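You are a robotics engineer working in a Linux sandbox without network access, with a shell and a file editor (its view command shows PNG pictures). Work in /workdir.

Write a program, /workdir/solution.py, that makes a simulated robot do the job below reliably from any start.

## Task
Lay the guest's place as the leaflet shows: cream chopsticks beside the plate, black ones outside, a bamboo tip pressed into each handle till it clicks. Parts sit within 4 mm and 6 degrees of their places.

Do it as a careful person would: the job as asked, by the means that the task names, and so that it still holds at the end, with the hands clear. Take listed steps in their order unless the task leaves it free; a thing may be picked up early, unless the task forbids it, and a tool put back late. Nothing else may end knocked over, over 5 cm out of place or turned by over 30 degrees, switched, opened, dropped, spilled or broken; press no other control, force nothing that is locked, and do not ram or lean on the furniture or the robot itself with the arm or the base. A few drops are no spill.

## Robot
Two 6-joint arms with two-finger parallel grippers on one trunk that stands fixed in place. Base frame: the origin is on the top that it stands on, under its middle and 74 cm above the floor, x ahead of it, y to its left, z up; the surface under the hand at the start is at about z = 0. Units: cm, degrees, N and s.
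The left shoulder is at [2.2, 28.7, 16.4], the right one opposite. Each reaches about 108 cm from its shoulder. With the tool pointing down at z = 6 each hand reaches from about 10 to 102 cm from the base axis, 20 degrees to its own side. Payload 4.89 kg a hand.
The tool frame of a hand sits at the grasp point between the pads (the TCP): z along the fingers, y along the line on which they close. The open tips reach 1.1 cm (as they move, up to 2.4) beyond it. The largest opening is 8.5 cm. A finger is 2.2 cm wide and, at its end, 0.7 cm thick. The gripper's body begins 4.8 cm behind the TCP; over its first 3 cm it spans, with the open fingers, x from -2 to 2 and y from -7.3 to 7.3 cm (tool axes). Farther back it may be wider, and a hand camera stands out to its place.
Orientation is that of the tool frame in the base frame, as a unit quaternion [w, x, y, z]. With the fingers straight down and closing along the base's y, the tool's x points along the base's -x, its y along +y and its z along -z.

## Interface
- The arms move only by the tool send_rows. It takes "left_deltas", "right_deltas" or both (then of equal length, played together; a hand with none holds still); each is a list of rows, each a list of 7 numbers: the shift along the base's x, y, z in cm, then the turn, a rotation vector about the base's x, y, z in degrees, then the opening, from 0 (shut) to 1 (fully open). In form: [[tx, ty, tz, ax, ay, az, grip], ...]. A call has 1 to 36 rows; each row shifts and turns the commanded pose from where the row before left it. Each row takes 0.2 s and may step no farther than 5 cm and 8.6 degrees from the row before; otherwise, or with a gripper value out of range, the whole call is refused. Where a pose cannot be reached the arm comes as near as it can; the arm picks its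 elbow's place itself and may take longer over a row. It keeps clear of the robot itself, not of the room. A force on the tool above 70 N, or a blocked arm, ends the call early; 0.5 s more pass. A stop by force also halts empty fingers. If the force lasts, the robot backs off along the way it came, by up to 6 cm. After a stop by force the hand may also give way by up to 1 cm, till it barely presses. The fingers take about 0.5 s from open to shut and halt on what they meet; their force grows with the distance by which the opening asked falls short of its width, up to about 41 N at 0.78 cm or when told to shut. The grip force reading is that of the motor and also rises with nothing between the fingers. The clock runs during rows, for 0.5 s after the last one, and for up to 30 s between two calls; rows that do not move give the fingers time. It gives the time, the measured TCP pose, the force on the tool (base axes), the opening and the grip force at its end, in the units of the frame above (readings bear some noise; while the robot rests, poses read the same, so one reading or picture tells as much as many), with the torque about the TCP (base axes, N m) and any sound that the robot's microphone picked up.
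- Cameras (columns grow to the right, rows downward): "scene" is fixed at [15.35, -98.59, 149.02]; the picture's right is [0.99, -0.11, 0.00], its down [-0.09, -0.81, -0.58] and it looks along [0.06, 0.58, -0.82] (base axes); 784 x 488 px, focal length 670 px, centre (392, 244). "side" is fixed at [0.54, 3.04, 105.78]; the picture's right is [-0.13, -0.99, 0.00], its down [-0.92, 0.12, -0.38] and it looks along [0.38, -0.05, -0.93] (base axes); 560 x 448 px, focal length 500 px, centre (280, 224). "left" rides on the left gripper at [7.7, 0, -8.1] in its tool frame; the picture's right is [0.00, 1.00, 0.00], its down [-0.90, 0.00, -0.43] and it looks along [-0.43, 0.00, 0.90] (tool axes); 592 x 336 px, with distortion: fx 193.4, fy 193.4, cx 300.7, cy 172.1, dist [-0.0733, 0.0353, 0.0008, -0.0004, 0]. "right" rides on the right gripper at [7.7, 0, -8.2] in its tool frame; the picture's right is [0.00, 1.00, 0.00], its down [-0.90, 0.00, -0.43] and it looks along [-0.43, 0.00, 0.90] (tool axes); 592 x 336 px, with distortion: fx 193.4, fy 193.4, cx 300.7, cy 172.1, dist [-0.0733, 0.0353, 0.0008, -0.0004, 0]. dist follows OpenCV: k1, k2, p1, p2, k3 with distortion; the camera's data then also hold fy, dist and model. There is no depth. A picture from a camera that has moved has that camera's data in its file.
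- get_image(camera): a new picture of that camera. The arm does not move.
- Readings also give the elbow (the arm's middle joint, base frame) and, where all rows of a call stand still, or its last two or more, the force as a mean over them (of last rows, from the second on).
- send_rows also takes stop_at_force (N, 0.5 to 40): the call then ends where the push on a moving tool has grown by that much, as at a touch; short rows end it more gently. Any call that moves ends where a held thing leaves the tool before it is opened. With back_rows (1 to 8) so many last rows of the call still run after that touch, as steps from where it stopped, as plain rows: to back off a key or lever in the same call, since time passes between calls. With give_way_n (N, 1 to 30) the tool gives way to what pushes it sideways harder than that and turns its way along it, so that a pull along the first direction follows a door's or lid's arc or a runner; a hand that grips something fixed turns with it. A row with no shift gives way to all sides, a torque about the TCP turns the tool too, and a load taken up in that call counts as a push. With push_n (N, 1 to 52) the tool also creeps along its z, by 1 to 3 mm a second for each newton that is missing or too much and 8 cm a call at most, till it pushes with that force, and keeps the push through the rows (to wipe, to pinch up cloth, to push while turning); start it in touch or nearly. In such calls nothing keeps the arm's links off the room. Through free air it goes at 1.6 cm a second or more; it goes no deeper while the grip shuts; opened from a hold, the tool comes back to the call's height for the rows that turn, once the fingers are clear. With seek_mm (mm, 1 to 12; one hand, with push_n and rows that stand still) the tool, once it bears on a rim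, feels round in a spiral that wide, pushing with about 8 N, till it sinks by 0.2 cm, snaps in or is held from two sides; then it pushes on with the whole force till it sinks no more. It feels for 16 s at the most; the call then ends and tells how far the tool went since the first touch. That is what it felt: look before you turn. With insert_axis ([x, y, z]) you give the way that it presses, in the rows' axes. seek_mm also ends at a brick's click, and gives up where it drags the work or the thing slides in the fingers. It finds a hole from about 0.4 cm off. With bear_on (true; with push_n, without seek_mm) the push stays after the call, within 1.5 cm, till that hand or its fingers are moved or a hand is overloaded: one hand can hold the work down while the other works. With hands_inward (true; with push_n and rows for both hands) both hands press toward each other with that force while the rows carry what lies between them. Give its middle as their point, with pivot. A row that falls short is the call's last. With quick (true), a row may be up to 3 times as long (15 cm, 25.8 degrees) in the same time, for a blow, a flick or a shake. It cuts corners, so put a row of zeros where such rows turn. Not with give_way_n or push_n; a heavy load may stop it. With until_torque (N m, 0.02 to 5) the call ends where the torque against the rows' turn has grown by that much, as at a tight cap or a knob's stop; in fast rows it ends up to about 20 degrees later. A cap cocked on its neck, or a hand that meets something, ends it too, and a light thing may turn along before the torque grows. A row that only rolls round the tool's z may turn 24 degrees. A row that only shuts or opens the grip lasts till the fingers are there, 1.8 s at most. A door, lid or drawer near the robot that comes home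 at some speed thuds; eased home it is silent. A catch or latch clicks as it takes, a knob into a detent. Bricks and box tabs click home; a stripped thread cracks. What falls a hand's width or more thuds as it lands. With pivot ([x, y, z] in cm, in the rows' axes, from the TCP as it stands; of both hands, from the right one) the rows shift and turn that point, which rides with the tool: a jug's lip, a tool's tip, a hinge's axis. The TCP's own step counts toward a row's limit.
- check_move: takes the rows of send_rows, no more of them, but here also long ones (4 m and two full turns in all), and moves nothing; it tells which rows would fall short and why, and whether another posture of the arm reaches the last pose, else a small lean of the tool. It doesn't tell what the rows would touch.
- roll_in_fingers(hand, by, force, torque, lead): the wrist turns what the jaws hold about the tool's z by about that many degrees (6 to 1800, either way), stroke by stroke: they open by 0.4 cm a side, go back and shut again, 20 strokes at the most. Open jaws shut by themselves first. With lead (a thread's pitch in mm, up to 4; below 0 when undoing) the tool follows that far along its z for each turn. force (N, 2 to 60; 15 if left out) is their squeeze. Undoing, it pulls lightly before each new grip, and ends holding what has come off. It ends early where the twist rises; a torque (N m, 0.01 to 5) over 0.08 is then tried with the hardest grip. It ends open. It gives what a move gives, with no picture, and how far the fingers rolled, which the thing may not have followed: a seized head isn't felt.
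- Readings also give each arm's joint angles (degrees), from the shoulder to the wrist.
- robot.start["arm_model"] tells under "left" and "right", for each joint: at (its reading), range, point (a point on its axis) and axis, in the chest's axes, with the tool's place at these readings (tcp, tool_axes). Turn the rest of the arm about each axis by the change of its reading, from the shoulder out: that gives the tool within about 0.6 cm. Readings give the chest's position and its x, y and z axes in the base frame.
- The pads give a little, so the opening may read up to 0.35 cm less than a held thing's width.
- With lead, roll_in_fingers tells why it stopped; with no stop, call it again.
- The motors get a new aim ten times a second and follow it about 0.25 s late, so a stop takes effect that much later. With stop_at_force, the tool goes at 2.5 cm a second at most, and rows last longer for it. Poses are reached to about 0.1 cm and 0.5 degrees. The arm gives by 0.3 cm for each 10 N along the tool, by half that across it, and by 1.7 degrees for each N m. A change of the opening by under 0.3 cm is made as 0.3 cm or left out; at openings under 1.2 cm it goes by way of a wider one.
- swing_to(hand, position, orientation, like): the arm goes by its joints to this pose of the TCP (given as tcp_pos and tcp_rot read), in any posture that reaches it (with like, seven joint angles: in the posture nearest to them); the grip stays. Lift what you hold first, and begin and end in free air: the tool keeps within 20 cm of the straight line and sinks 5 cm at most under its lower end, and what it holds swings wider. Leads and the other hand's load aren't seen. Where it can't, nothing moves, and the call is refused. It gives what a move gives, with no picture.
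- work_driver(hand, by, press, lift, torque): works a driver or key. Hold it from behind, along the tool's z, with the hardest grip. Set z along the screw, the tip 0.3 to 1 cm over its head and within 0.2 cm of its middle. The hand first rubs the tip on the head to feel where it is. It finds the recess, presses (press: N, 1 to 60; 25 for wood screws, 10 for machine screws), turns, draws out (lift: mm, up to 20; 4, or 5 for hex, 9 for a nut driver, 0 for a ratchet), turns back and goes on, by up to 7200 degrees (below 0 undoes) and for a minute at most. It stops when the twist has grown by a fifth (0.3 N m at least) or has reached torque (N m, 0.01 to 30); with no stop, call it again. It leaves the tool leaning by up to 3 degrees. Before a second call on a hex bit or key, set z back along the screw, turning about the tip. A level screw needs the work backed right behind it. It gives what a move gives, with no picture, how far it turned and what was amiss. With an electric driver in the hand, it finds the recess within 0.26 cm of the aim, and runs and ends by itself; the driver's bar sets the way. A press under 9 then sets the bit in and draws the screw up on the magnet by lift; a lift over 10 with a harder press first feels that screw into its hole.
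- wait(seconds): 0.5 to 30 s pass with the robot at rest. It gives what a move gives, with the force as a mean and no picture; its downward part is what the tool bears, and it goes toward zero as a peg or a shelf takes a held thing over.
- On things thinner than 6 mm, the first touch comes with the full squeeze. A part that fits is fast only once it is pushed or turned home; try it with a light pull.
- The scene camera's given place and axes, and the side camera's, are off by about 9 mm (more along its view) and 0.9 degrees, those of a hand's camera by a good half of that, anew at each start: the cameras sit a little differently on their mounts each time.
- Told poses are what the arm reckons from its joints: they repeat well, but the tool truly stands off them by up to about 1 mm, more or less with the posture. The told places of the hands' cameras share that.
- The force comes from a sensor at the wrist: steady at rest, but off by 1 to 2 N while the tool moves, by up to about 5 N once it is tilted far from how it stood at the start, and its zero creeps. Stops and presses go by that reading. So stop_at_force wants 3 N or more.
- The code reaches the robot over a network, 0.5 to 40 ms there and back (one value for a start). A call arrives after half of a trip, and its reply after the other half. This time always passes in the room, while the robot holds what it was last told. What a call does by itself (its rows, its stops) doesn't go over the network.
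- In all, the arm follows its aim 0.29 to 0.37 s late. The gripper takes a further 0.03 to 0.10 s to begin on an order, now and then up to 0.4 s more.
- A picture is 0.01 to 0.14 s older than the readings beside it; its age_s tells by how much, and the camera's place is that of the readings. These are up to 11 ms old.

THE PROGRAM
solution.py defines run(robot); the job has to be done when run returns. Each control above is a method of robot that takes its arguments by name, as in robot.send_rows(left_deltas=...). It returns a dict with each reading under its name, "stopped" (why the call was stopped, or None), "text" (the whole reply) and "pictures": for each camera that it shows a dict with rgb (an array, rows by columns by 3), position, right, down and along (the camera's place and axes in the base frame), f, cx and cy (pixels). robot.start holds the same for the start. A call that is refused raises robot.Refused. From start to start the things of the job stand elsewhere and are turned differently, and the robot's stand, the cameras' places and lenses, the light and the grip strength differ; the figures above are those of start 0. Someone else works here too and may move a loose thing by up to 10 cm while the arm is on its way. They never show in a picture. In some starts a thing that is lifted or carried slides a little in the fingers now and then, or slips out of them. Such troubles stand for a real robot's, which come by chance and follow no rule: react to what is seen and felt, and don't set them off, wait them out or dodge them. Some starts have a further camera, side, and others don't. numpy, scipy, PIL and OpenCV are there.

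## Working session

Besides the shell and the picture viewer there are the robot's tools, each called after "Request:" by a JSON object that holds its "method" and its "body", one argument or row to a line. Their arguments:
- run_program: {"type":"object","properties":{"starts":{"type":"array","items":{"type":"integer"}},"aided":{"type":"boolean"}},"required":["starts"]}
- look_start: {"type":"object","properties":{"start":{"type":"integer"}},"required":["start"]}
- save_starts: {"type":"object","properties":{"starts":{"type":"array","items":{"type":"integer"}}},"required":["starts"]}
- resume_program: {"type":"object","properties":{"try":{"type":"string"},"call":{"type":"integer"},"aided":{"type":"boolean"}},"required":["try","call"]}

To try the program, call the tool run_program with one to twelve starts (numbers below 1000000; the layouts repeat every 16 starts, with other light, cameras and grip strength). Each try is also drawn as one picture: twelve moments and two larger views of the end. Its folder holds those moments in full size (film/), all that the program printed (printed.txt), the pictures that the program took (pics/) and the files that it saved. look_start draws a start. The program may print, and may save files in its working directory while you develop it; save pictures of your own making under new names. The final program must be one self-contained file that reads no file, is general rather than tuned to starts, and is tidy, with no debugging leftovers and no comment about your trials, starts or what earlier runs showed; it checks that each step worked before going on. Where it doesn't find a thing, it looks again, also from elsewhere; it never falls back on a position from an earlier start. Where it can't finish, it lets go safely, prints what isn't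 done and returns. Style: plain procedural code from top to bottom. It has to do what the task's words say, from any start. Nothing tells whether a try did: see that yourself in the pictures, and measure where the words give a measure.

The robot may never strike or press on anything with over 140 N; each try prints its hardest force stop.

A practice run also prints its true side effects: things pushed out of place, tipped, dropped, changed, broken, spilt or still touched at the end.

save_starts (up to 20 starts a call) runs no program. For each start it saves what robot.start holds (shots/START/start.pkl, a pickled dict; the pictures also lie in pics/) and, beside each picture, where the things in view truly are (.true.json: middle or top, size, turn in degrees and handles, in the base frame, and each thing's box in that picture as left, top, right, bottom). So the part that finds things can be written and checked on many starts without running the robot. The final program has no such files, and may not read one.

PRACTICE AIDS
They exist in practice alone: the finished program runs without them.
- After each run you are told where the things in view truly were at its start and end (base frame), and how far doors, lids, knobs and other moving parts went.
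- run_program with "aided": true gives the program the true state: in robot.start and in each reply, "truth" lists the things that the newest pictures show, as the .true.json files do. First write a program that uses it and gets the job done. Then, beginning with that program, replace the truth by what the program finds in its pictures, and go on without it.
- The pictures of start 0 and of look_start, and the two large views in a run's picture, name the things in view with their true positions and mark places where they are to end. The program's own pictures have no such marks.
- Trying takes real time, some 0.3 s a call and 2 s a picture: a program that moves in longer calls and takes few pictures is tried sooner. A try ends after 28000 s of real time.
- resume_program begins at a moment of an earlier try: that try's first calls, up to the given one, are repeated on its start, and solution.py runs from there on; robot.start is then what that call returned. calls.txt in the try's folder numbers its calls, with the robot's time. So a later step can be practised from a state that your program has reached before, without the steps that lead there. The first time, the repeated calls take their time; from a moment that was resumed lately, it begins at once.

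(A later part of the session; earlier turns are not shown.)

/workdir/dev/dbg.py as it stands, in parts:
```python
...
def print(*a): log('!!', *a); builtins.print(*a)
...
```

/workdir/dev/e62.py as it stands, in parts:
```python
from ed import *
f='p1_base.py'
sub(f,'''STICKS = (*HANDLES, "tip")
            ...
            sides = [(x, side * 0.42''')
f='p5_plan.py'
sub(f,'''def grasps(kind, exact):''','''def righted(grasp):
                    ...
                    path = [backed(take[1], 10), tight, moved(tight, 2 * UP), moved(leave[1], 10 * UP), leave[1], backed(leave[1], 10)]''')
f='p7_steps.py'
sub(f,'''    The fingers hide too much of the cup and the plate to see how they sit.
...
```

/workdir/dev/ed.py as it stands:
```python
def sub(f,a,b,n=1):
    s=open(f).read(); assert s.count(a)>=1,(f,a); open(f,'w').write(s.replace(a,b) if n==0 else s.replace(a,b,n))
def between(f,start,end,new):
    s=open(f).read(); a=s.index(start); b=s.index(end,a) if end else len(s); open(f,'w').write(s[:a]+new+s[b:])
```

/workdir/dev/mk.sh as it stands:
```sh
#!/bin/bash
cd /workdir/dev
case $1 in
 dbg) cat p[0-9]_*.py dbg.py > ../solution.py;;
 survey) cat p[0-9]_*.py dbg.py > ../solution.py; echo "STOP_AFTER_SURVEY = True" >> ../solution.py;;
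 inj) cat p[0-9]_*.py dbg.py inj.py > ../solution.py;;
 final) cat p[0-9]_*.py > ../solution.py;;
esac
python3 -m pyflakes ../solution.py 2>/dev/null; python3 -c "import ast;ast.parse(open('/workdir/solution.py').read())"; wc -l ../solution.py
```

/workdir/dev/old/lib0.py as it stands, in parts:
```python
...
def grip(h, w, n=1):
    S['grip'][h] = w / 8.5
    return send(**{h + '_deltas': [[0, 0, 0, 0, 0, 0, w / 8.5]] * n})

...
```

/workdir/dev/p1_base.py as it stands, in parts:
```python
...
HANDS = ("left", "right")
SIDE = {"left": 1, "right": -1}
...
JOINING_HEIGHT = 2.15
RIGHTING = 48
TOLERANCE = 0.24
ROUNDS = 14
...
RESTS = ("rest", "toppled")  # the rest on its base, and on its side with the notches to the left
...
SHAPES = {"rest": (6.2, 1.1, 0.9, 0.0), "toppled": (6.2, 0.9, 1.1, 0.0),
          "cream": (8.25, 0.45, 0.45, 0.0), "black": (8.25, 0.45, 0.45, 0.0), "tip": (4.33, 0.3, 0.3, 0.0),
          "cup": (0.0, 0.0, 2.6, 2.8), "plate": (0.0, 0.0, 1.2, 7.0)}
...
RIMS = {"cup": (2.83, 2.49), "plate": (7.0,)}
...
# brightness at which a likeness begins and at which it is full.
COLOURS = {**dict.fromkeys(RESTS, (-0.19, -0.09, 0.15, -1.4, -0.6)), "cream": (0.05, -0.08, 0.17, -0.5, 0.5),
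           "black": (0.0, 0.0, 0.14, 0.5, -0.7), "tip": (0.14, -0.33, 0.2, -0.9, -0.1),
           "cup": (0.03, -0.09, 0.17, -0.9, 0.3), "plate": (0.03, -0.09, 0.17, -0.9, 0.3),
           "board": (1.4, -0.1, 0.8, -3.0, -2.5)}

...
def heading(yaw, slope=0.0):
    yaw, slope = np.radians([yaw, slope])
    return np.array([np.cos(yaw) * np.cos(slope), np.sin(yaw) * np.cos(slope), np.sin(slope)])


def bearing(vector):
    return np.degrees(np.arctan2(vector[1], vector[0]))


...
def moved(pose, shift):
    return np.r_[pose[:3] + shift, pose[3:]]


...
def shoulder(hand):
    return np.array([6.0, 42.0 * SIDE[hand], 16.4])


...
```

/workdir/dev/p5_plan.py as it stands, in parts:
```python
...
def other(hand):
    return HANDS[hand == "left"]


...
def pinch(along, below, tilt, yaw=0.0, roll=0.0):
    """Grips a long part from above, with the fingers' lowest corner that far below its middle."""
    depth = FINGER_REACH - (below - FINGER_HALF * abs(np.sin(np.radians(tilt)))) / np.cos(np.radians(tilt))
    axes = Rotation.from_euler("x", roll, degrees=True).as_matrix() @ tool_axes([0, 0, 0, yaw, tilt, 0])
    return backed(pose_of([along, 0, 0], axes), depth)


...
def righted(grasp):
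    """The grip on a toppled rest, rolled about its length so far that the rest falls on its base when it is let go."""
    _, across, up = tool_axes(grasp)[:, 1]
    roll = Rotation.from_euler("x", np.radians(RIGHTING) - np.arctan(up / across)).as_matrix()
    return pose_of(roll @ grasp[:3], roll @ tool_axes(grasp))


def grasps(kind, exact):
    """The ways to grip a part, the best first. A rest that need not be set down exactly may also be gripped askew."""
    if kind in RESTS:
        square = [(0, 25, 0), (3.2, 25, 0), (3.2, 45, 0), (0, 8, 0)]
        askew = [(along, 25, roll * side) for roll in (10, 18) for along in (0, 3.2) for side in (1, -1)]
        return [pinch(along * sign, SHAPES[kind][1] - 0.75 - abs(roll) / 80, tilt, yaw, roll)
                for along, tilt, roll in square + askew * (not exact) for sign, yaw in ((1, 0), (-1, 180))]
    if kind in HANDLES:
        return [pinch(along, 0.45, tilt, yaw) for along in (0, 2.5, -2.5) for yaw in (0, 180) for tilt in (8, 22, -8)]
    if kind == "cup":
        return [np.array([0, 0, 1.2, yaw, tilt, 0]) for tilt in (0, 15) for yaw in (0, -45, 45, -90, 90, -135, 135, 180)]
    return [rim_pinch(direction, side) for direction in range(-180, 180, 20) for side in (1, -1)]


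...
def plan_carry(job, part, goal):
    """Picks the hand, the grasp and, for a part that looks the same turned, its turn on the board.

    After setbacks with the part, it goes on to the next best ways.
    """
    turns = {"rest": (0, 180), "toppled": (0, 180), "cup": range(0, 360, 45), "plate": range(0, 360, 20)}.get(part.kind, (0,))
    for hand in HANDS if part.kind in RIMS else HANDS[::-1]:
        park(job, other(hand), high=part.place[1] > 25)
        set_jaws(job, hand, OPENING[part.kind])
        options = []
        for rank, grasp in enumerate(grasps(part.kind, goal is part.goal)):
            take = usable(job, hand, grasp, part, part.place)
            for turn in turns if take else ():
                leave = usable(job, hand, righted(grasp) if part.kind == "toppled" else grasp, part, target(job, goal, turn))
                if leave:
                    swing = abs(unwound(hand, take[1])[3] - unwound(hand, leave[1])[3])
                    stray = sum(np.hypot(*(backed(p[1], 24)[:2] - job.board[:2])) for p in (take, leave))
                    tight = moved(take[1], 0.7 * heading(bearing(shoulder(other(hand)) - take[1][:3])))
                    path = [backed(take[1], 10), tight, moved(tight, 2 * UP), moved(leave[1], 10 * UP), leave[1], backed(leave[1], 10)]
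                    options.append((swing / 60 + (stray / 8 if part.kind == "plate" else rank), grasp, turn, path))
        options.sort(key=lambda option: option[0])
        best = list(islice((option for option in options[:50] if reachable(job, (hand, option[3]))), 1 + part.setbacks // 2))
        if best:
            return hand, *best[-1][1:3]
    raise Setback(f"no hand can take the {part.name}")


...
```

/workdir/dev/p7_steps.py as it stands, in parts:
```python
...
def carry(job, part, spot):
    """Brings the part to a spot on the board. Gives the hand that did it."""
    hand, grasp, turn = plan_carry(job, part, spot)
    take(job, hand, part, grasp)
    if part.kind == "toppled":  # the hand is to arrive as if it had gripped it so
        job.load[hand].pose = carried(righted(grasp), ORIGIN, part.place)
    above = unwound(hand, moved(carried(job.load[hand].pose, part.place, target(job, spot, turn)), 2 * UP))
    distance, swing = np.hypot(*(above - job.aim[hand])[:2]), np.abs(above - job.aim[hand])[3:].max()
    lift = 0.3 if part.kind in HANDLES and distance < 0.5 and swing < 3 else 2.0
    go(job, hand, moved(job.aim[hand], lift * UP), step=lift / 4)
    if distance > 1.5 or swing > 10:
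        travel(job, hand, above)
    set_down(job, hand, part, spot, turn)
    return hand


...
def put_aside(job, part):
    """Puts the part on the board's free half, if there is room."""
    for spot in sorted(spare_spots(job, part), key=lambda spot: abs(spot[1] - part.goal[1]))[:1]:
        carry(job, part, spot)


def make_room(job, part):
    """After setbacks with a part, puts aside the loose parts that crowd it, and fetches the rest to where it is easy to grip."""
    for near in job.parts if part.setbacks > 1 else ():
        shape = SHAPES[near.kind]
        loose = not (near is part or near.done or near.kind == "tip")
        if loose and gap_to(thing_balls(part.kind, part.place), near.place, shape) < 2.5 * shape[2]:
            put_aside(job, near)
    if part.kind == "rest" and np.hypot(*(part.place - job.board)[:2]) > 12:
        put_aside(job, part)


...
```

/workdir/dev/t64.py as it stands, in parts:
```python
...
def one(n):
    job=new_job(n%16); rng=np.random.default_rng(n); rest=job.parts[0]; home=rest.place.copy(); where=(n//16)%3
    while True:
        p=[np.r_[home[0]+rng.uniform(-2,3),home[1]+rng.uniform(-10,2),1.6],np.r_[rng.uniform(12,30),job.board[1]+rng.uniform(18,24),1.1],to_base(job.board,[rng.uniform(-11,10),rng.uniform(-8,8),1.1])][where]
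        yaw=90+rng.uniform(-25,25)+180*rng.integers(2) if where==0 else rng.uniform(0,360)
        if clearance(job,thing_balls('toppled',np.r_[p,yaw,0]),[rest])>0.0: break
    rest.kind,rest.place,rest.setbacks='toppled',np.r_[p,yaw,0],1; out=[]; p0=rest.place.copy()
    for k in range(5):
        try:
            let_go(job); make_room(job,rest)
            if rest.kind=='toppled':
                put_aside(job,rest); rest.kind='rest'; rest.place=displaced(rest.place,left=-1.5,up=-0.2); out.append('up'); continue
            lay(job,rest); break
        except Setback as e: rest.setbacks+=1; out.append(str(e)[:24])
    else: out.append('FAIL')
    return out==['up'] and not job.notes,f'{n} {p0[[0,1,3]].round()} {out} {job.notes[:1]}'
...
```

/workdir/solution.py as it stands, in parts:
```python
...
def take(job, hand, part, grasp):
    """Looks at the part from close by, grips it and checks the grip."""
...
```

Request:
{"method": "resume_program", "body": {
  "try": "053_start50034",
  "call": 73,
  "aided": true
}}

```text
start 50034: the program ran to its end; ended at 165 s after 24 calls; force stops 0; side effects: none; picture: runs/055_start50034/film.png
truly, at the start (base frame, cm): lacquer place board middle [37.6, 9.5, 0.7], turned -90.0 degrees; chopstick rest middle [25.4, 44.8, 1.4], turned -88.0 degrees; bone plate middle [42.5, 42.2, 1.7], turned -88.0 degrees; handleless cup middle [30.6, 34.0, 3.1], turned -88.0 degrees; cream chopstick handle middle [30.8, -14.9, 2.2], turned -91.0 degrees; cream chopstick handle middle [30.7, -19.9, 2.2], turned -91.0 degrees; black chopstick handle middle [30.6, -24.9, 2.2], turned -91.0 degrees; black chopstick handle middle [30.5, -29.9, 2.2], turned -91.0 degrees; bamboo tip middle [45.9, -15.3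, 2.0], turned -91.0 degrees; bamboo tip middle [45.8, -20.3, 2.0], turned -91.0 degrees; bamboo tip middle [45.7, -25.2, 2.0], turned -91.0 degrees; bamboo tip middle [45.6, -30.3, 2.0], turned -91.0 degrees; place setting leaflet middle [65.3, 10.9, 13.3], turned -93.0 degrees; chopstick tray middle [36.6, -22.6, 1.1], turned -91.0 degrees; china tray middle [36.5, 42.0, 0.7], turned -88.0 degrees
truly, at the end (base frame, cm): lacquer place board middle [37.6, 9.5, 0.7], turned -90.0 degrees; chopstick rest middle [25.4, 44.8, 1.4], turned -88.0 degrees; bone plate middle [42.5, 42.2, 1.7], turned -88.0 degrees; handleless cup middle [32.3, 37.9, 3.1], turned -91.0 degrees; cream chopstick handle middle [30.8, -14.9, 2.2], turned -91.0 degrees; cream chopstick handle middle [30.7, -19.9, 2.2], turned -91.0 degrees; black chopstick handle middle [30.6, -24.9, 2.2], turned -91.0 degrees; black chopstick handle middle [30.5, -29.9, 2.2], turned -91.0 degrees; bamboo tip middle [45.9, -15.3, 2.0], turned -91.0 degrees; bamboo tip middle [45.8, -20.3, 2.0], turned -91.0 degrees; bamboo tip middle [45.7, -25.2, 2.0], turned -91.0 degrees; bamboo tip middle [45.6, -30.3, 2.0], turned -91.0 degrees; chopstick tray middle [36.6, -22.6, 1.1], turned -91.0 degrees; hot pot leaflet middle [67.9, -7.0, 89.3], turned -90.0 degrees
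[ 39.6 -40.   20.9 -89.9   8.1  -0.2] [[30.6, 34.0, 3.1]]
2.0 [[32.3, 37.9, 3.1]]
1.2 [[32.3, 37.9, 3.1]]
0.6 [[32.3, 37.9, 3.1]]
0.0 [[32.3, 37.9, 3.1]]
-0.3 [[32.3, 37.9, 3.1]]
```

```bash
cd /workdir/dev; grep -v "unreach\|miss \|stock\|sweep survey" ../runs/053_start50036/log.txt | grep -A9 "toppled \[" | cut -c1-210 | head -34; python3 - <<'E'
from ed import *
sub('p7_steps.py','''    if part.kind == "rest" and np.hypot(*(part.place - job.board)[:2]) > 12:
        put_aside(job, part)
''','''    if part.kind in RESTS:
        put_aside(job, part)
''')
sub('p7_steps.py','''    """After setbacks with a part, puts aside the loose parts that crowd it, and fetches the rest to where it is easy to grip."""''',
'''    """After setbacks with a part, puts aside the loose parts that crowd it. The rest is stood on the board first,
    where it is level, at a known height and easy to grip."""''')
sub('p7_steps.py','''            if part.kind == "toppled":
                put_aside(job, part)
                return False
''','''            if part.kind == "toppled":  # whether it stands now, and where, has to be seen
                return False
''')
sub('p5_plan.py','''    turns = {"rest": (0, 180), "toppled": (0, 180), "cup": range(0, 360, 45), "plate": range(0, 360, 20)}.get(part.kind, (0,))
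    for hand in HANDS if part.kind in RIMS else HANDS[::-1]:
''','''    for hand in HANDS if part.kind in RIMS else HANDS[::-1]:
        turns = {"rest": (0, 180), "toppled": (90 + 90 * SIDE[hand],), "cup": range(0, 360, 45), "plate": range(0, 360, 20)}
''')
sub('p5_plan.py','for turn in turns if take else ():','for turn in turns.get(part.kind, (0,)) if take else ():')
sub('p5_plan.py','''    After setbacks with the part, it goes on to the next best ways.
''','''    A toppled rest is turned so that the hand leans to its own side as it stands it up.
    After setbacks with the part, it goes on to the next best ways.
''')
sub('p5_plan.py','''        return [pinch(along * sign, SHAPES[kind][1] - 0.75 - abs(roll) / 80, tilt, yaw, roll)
''','''        below = 0.35 if kind == "rest" else 0.15
        return [pinch(along * sign, below - abs(roll) / 80, tilt, yaw, roll)
''')
sub('t64.py','''            if rest.kind=='toppled':
                put_aside(job,rest); rest.kind''','''            if rest.kind=='toppled':
                rest.kind''')
E
time python3 t64.py 96
```

```text
!! 11 views: true [28.1, 18.2, 2.1] -116 tilt 90; toppled [28.1, 18.0, 2.1, 244.7, 0.7]
== make_room chopstick rest [ 28.07  18.04   2.1  244.7    0.69] t 348.0
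   plan ('right', array([ 1.17,  0.  ,  2.52,  0.  , 25.  ,  0.  ]), 0)
  [v052 right take carry put_aside call 245]
     sight toppled moved [-0.41  0.04  0.   -0.34  0.  ] err None clar [1.02]
     feel right ['take'] asked 4.02 went 3.88 aside [-0.09  0.03 -0.01] False [0.9 1.6 0.6]
  >> 369.2 right carry put_aside : stopped in row 4 (right hand): the held thing left the tool; the commanded pose is now the measured one [ 0.9  1.7 -0.4] 0.0
!! Setback: the right hand did not arrive (stopped in row 4 (right hand): the held thing left the tool; the commanded pose is now the measured one).
== survey t 377.4
  [v053 left find_board survey call 256]
--
!! 11 views: true [28.0, 18.1, 2.1] -116 tilt 90; toppled [28.0, 18.0, 2.0, 244.2, 0.8]
== make_room chopstick rest [ 27.99  17.96   2.02 244.17   0.82] t 412.0
   plan ('left', array([0. , 0. , 1.2, 0. , 0. , 0. ]), 90)
  [v064 left take carry put_aside call 295]
     sight cup moved [ 0.07 -0.02  0.    0.    0.  ] err [0.07 0.05 0.   0.  ] clar [1.16]
     feel left ['take'] asked 4.01 went 3.97 aside [ 0.06 -0.07 -0.  ] False [0.1 0.4 0.1]
  >> 441.8 left set_down carry put_aside : stopped in row 14 (left hand): touch [-0.4  0.2  0.9] 5.51
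     feel left ['set_down'] asked 2.68 went 1.16 aside [-0.01  0.02 -0.  ] True [-0.4  0.2  0.9]
   plan ('right', array([ 4.37,  0.  ,  2.52,  0.  , 25.  ,  0.  ]), 0)
  [v065 right take carry put_aside call 315]
16 [ 14.  23. 315.] ['no hand can take the cho', 'no hand can take the cho', 'no hand can take the cho', 'no hand can take the cho', 'no hand can take the cho', 'FAIL'] []
60 [ 19.  34. 293.] ['no hand can take the cho', 'up'] []
94 96
real	1m18.536s
user	2m34.280s
sys	0m0.458s
```

```bash
cd /workdir/dev; python3 - <<'E'
from ed import *
sub('p1_base.py','''RIGHTING = 48
''','''RIGHTING_ROLL = 48
''')
sub('p5_plan.py','np.radians(RIGHTING) -','np.radians(RIGHTING_ROLL) -')
sub('p1_base.py','''COLOURS = {**dict.fromkeys(RESTS, (-0.19, -0.09, 0.15, -1.4, -0.6)), "cream": (0.05, -0.08, 0.17, -0.5, 0.5),
''','''COLOURS = {"rest": (-0.19, -0.09, 0.15, -1.4, -0.6), "toppled": (-0.19, -0.09, 0.15, -1.4, -0.6),
           "cream": (0.05, -0.08, 0.17, -0.5, 0.5),
''')
between('p1_base.py','           "cream": (0.05, -0.08, 0.17, -0.5, 0.5),\n','           "cup": (0.03, -0.09','''           "cream": (0.05, -0.08, 0.17, -0.5, 0.5), "black": (0.0, 0.0, 0.14, 0.5, -0.7),
           "tip": (0.14, -0.33, 0.2, -0.9, -0.1), "board": (1.4, -0.1, 0.8, -3.0, -2.5),
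''')
sub('p1_base.py','''"plate": (0.03, -0.09, 0.17, -0.9, 0.3),
           "board": (1.4, -0.1, 0.8, -3.0, -2.5)}''','''"plate": (0.03, -0.09, 0.17, -0.9, 0.3)}''')
sub('p5_plan.py','''                    tight = moved(take[1], 0.7 * heading(bearing(shoulder(other(hand)) - take[1][:3])))
''','''                    # The arms must still clear each other if the part turns out to lie a little nearer to the other one.
                    tight = moved(take[1], 0.7 * heading(bearing(shoulder(other(hand)) - take[1][:3])))
''')
E
./mk.sh final; awk '{ if (length($0)>135) print FILENAME": "FNR": "length($0) }' ../solution.py; diff bak/final_046.py ../solution.py; python3 - <<'E'
import ast,re
src=open('/workdir/solution.py').read(); t=ast.parse(src)
names=[n.name for n in t.body if isinstance(n,(ast.FunctionDef,ast.ClassDef))]+[x.id for n in t.body if isinstance(n,ast.Assign) for tg in n.targets for x in ast.walk(tg) if isinstance(x,ast.Name)]
print('unused:',[n for n in names if len(re.findall(r'\b'+n+r'\b',src))<2])
ns={}; exec(src,ns); print(ns['COLOURS'].keys())
E
```

```text
1345 ../solution.py
../solution.py: 573: 142
../solution.py: 681: 140
../solution.py: 1207: 142
39a40
> RIGHTING_ROLL = 48
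47a49,50
> RESTS = ("rest", "toppled")  # the rest on its base, and on its side with the notches to the left
> ONE_WAY = (*STICKS, "toppled")
50,51c53,55
< SHAPES = {"rest": (6.2, 1.1, 0.9, 0.0), "cream": (8.25, 0.45, 0.45, 0.0), "black": (8.25, 0.45, 0.45, 0.0),
<           "tip": (4.33, 0.3, 0.3, 0.0), "cup": (0.0, 0.0, 2.6, 2.8), "plate": (0.0, 0.0, 1.2, 7.0)}
---
> SHAPES = {"rest": (6.2, 1.1, 0.9, 0.0), "toppled": (6.2, 0.9, 1.1, 0.0),
>           "cream": (8.25, 0.45, 0.45, 0.0), "black": (8.25, 0.45, 0.45, 0.0), "tip": (4.33, 0.3, 0.3, 0.0),
>           "cup": (0.0, 0.0, 2.6, 2.8), "plate": (0.0, 0.0, 1.2, 7.0)}
53,55c57,59
< STORED = {"rest": 1.4, "cream": 2.2, "black": 2.2, "tip": 2.0, "cup": 3.1, "plate": 1.7}
< OPENING = {"rest": 3.2, "cream": 1.45, "black": 1.45, "tip": 1.35, "cup": 8.5, "plate": 1.6}
< GRIPPED = {"rest": 2.2, "cream": 0.9, "black": 0.9, "tip": 0.55, "cup": 5.5, "plate": 0.5}
---
> STORED = {"rest": 1.4, "toppled": 1.6, "cream": 2.2, "black": 2.2, "tip": 2.0, "cup": 3.1, "plate": 1.7}
> OPENING = {"rest": 3.2, "toppled": 2.8, "cream": 1.45, "black": 1.45, "tip": 1.35, "cup": 8.5, "plate": 1.6}
> GRIPPED = {"rest": 2.2, "toppled": 1.8, "cream": 0.9, "black": 0.9, "tip": 0.55, "cup": 5.5, "plate": 0.5}
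57c61
< SURE = {"rest": 0.7, "cream": 0.7, "black": 0.5, "tip": 0.85, "cup": 0.8, "plate": 0.7}
---
> SURE = {"rest": 0.7, "toppled": 0.55, "cream": 0.7, "black": 0.5, "tip": 0.85, "cup": 0.8, "plate": 0.7}
60c64
< ROUNDING = {"rest": 0.12, "cream": 0.13, "black": 0.13, "tip": 0.0, "cup": 0.07, "plate": 0.33}
---
> ROUNDING = {"rest": 0.12, "toppled": 0.12, "cream": 0.13, "black": 0.13, "tip": 0.0, "cup": 0.07, "plate": 0.33}
70,73c74,77
< COLOURS = {"rest": (-0.19, -0.09, 0.15, -1.4, -0.6), "cream": (0.05, -0.08, 0.17, -0.5, 0.5),
<            "black": (0.0, 0.0, 0.14, 0.5, -0.7), "tip": (0.14, -0.33, 0.2, -0.9, -0.1),
<            "cup": (0.03, -0.09, 0.17, -0.9, 0.3), "plate": (0.03, -0.09, 0.17, -0.9, 0.3),
<            "board": (1.4, -0.1, 0.8, -3.0, -2.5)}
---
> COLOURS = {"rest": (-0.19, -0.09, 0.15, -1.4, -0.6), "toppled": (-0.19, -0.09, 0.15, -1.4, -0.6),
>            "cream": (0.05, -0.08, 0.17, -0.5, 0.5), "black": (0.0, 0.0, 0.14, 0.5, -0.7),
>            "tip": (0.14, -0.33, 0.2, -0.9, -0.1), "board": (1.4, -0.1, 0.8, -3.0, -2.5),
>            "cup": (0.03, -0.09, 0.17, -0.9, 0.3), "plate": (0.03, -0.09, 0.17, -0.9, 0.3)}
400c404
<         if kind == "rest":  # its glaze flares white, where the board's flares pink
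---
>         if kind in RESTS:  # its glaze flares white, where the board's flares pink
431a436,439
>         elif kind == "toppled":
>             sides = [(end * x, y - 0.03 if side > 0 else -0.87, height, *forth, 1) for end in (-1, 1) for x, y in REST_PROFILE]
>             ends = [(side * 5.92, y, height, *over, 3) for y in (-0.5, 0.0, 0.5)]
>             edges += [(side * x, 0.5, height, *over, 0) for x in NOTCH_EDGES]
578a587,595
> def notching(view, place):
>     """How much more the notches stand out from the crests on a toppled rest's left than on its right (-1 to 1)."""
>     rows = np.array([to_base(place, [(x, y, 1.0) for x in (-5.7, -4.5, -3.2, -1.9, 0, 1.9, 3.2, 4.5, 5.7)]) for y in (0.55, -0.45)])
>     colours = sample(view.rgb, project(view, rows))
>     steps = np.abs(colours[:, 1::2] - (colours[:, :-1:2] + colours[:, 2::2]) / 2).sum(2)
>     left, right = np.mean(steps / (steps + 40), 1)
>     return left - right
> 
> 
580c597
<     """Above zero if a handle or a tip points the way that the place has it, below zero if it lies the other way round."""
---
>     """Above zero if a thing with unlike ends or sides lies the way that the place has it, below zero if the other way round."""
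581a599,600
>     if kind == "toppled":
>         return np.mean([notching(view, place) for view in showing(views, kind, place)] or [0.0])
588c607,608
<     """What speaks against a long thing being there: a handle that has no ferrule, or another that runs on past its ends."""
---
>     """What speaks against a long thing being there: no ferrule on a handle, no notches in a toppled rest's outline,
>     or that it runs on past its ends."""
591a612,613
>     if kind == "toppled":
>         return 5 * max(0.42 - facing(views, kind, place), 0)
601,602c623,624
<     place = fit_thing(near, kind, place, (1.5, 1.2, 1.8, 4, 8 * (kind in STICKS)))
<     if kind in STICKS and facing(views, kind, place) < 0:
---
>     place = fit_thing(near, kind, place, (1.5, 1.2, 1.8, 4, 8 * (kind in ONE_WAY)))
>     if kind in ONE_WAY and facing(views, kind, place) < 0:
612c634
<             for start in (place, turned_about(place)) if kind in STICKS else (place,):
---
>             for start in (place, turned_about(place)) if kind in ONE_WAY else (place,):
777a800,806
> def righted(grasp):
>     """The grip on a toppled rest, rolled about its length so far that the rest falls on its base when it is let go."""
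>     _, across, up = tool_axes(grasp)[:, 1]
>     roll = Rotation.from_euler("x", np.radians(RIGHTING_ROLL) - np.arctan(up / across)).as_matrix()
>     return pose_of(roll @ grasp[:3], roll @ tool_axes(grasp))
> 
> 
780c809
<     if kind == "rest":
---
>     if kind in RESTS:
783c812,813
<         return [pinch(along * sign, 0.35 - abs(roll) / 80, tilt, yaw, roll)
---
>         below = 0.35 if kind == "rest" else 0.15
>         return [pinch(along * sign, below - abs(roll) / 80, tilt, yaw, roll)
814a845
>     A toppled rest is turned so that the hand leans to its own side as it stands it up.
817d847
<     turns = {"rest": (0, 180), "cup": range(0, 360, 45), "plate": range(0, 360, 20)}.get(part.kind, (0,))
818a849
>         turns = {"rest": (0, 180), "toppled": (90 + 90 * SIDE[hand],), "cup": range(0, 360, 45), "plate": range(0, 360, 20)}
824,825c855,856
<             for turn in turns if take else ():
<                 leave = usable(job, hand, grasp, part, target(job, goal, turn))
---
>             for turn in turns.get(part.kind, (0,)) if take else ():
>                 leave = usable(job, hand, righted(grasp) if part.kind == "toppled" else grasp, part, target(job, goal, turn))
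829c860,862
<                     path = [backed(take[1], 10), take[1], moved(take[1], 2 * UP), moved(leave[1], 10 * UP), leave[1], backed(leave[1], 10)]
---
>                     # The arms must still clear each other if the part turns out to lie a little nearer to the other one.
>                     tight = moved(take[1], 0.7 * heading(bearing(shoulder(other(hand)) - take[1][:3])))
>                     path = [backed(take[1], 10), tight, moved(tight, 2 * UP), moved(leave[1], 10 * UP), leave[1], backed(leave[1], 10)]
846c879,880
<     spots = [(-7, v, SHAPES[part.kind][2], yaw - job.board[3], 0) for yaw in (-90, -45, 0) for v in (0, 5, -7.5)]
---
>     yaws = (0, -45, -90) if part.kind == "toppled" else (-90, -45, 0)
>     spots = [(-7, v, SHAPES[part.kind][2], yaw - job.board[3], 0) for yaw in yaws for v in (0, 5, -7.5)]
971a1006,1008
>         if part.kind in RESTS and part.setbacks:  # it may have fallen on its side
>             toppled = find_things(views, "toppled", 1, job.table)
>             part.kind, part.place = ("toppled", toppled[0]) if toppled else ("rest", part.place)
1050c1087
<     if part.kind == "tip" and facing(views, part.kind, part.place) < 0:
---
>     if part.kind in ("tip", "toppled") and facing(views, part.kind, part.place) < 0:
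1090c1127
<     The fingers hide too much of the cup and the plate to see how they sit.
---
>     The fingers hide too much of the cup and the plate to see how they sit, and a toppled rest needs no exact place.
1094c1131
<         views = [] if part.kind in RIMS else [look(job, hand)]
---
>         views = [] if part.kind in (*RIMS, "toppled") else [look(job, hand)]
1117a1155,1156
>     if part.kind == "toppled":  # the hand is to arrive as if it had gripped it so
>         job.load[hand].pose = carried(righted(grasp), ORIGIN, part.place)
1119c1158
<     distance, swing = np.hypot(*(above - job.aim[hand])[:2]), abs(above[3] - job.aim[hand][3])
---
>     distance, swing = np.hypot(*(above - job.aim[hand])[:2]), np.abs(above - job.aim[hand])[3:].max()
1142c1181,1182
<     """After setbacks with a part, puts aside the loose parts that crowd it, and fetches the rest to where it is easy to grip."""
---
>     """After setbacks with a part, puts aside the loose parts that crowd it. The rest is stood on the board first,
>     where it is level, at a known height and easy to grip."""
1148c1188
<     if part.kind == "rest" and np.hypot(*(part.place - job.board)[:2]) > 20:
---
>     if part.kind in RESTS:
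1275a1316,1317
>             if part.kind == "toppled":  # whether it stands now, and where, has to be seen
>                 return False
unused: ['run']
dict_keys(['rest', 'toppled', 'cream', 'black', 'tip', 'board', 'cup', 'plate'])
```

```bash
cd /workdir/dev; cp ../solution.py bak/final_056.py; mkdir -p bak/056; cp p[0-9]_*.py bak/056/; cat meas.py
```

```text
import numpy as np, sys
# line: start  board x y yaw | rest x y | plate | cup | 4 handles | 4 tips
G=np.array([(8.2,5.47),(-7.76,-4.79),(-7.76,8.18)]+[(u,-2.2) for u in (3.7,6.3,10.1,12.7)]+[(u,8.92) for u in (3.7,6.3,10.1,12.7)])
for line in sys.stdin:
    a=[float(x) for x in line.replace(',',' ').split()]
    if not a: continue
    b=np.array(a[1:3]); P=np.array(a[4:]).reshape(-1,2)
    def err(y):
        c,s=np.cos(np.radians(y)),np.sin(np.radians(y)); return (P-b)@np.array([[c,-s],[s,c]])-G
    e=np.linalg.norm(err(a[3]),axis=1); w=max(np.linalg.norm(err(a[3]+d),axis=1).max() for d in (-.5,.5))
    print(int(a[0]),'mm',np.round(10*e,1),'max %.1f (%.1f if the rounded board turn is off by 0.5 deg)'%(10*e.max(),10*w))
```

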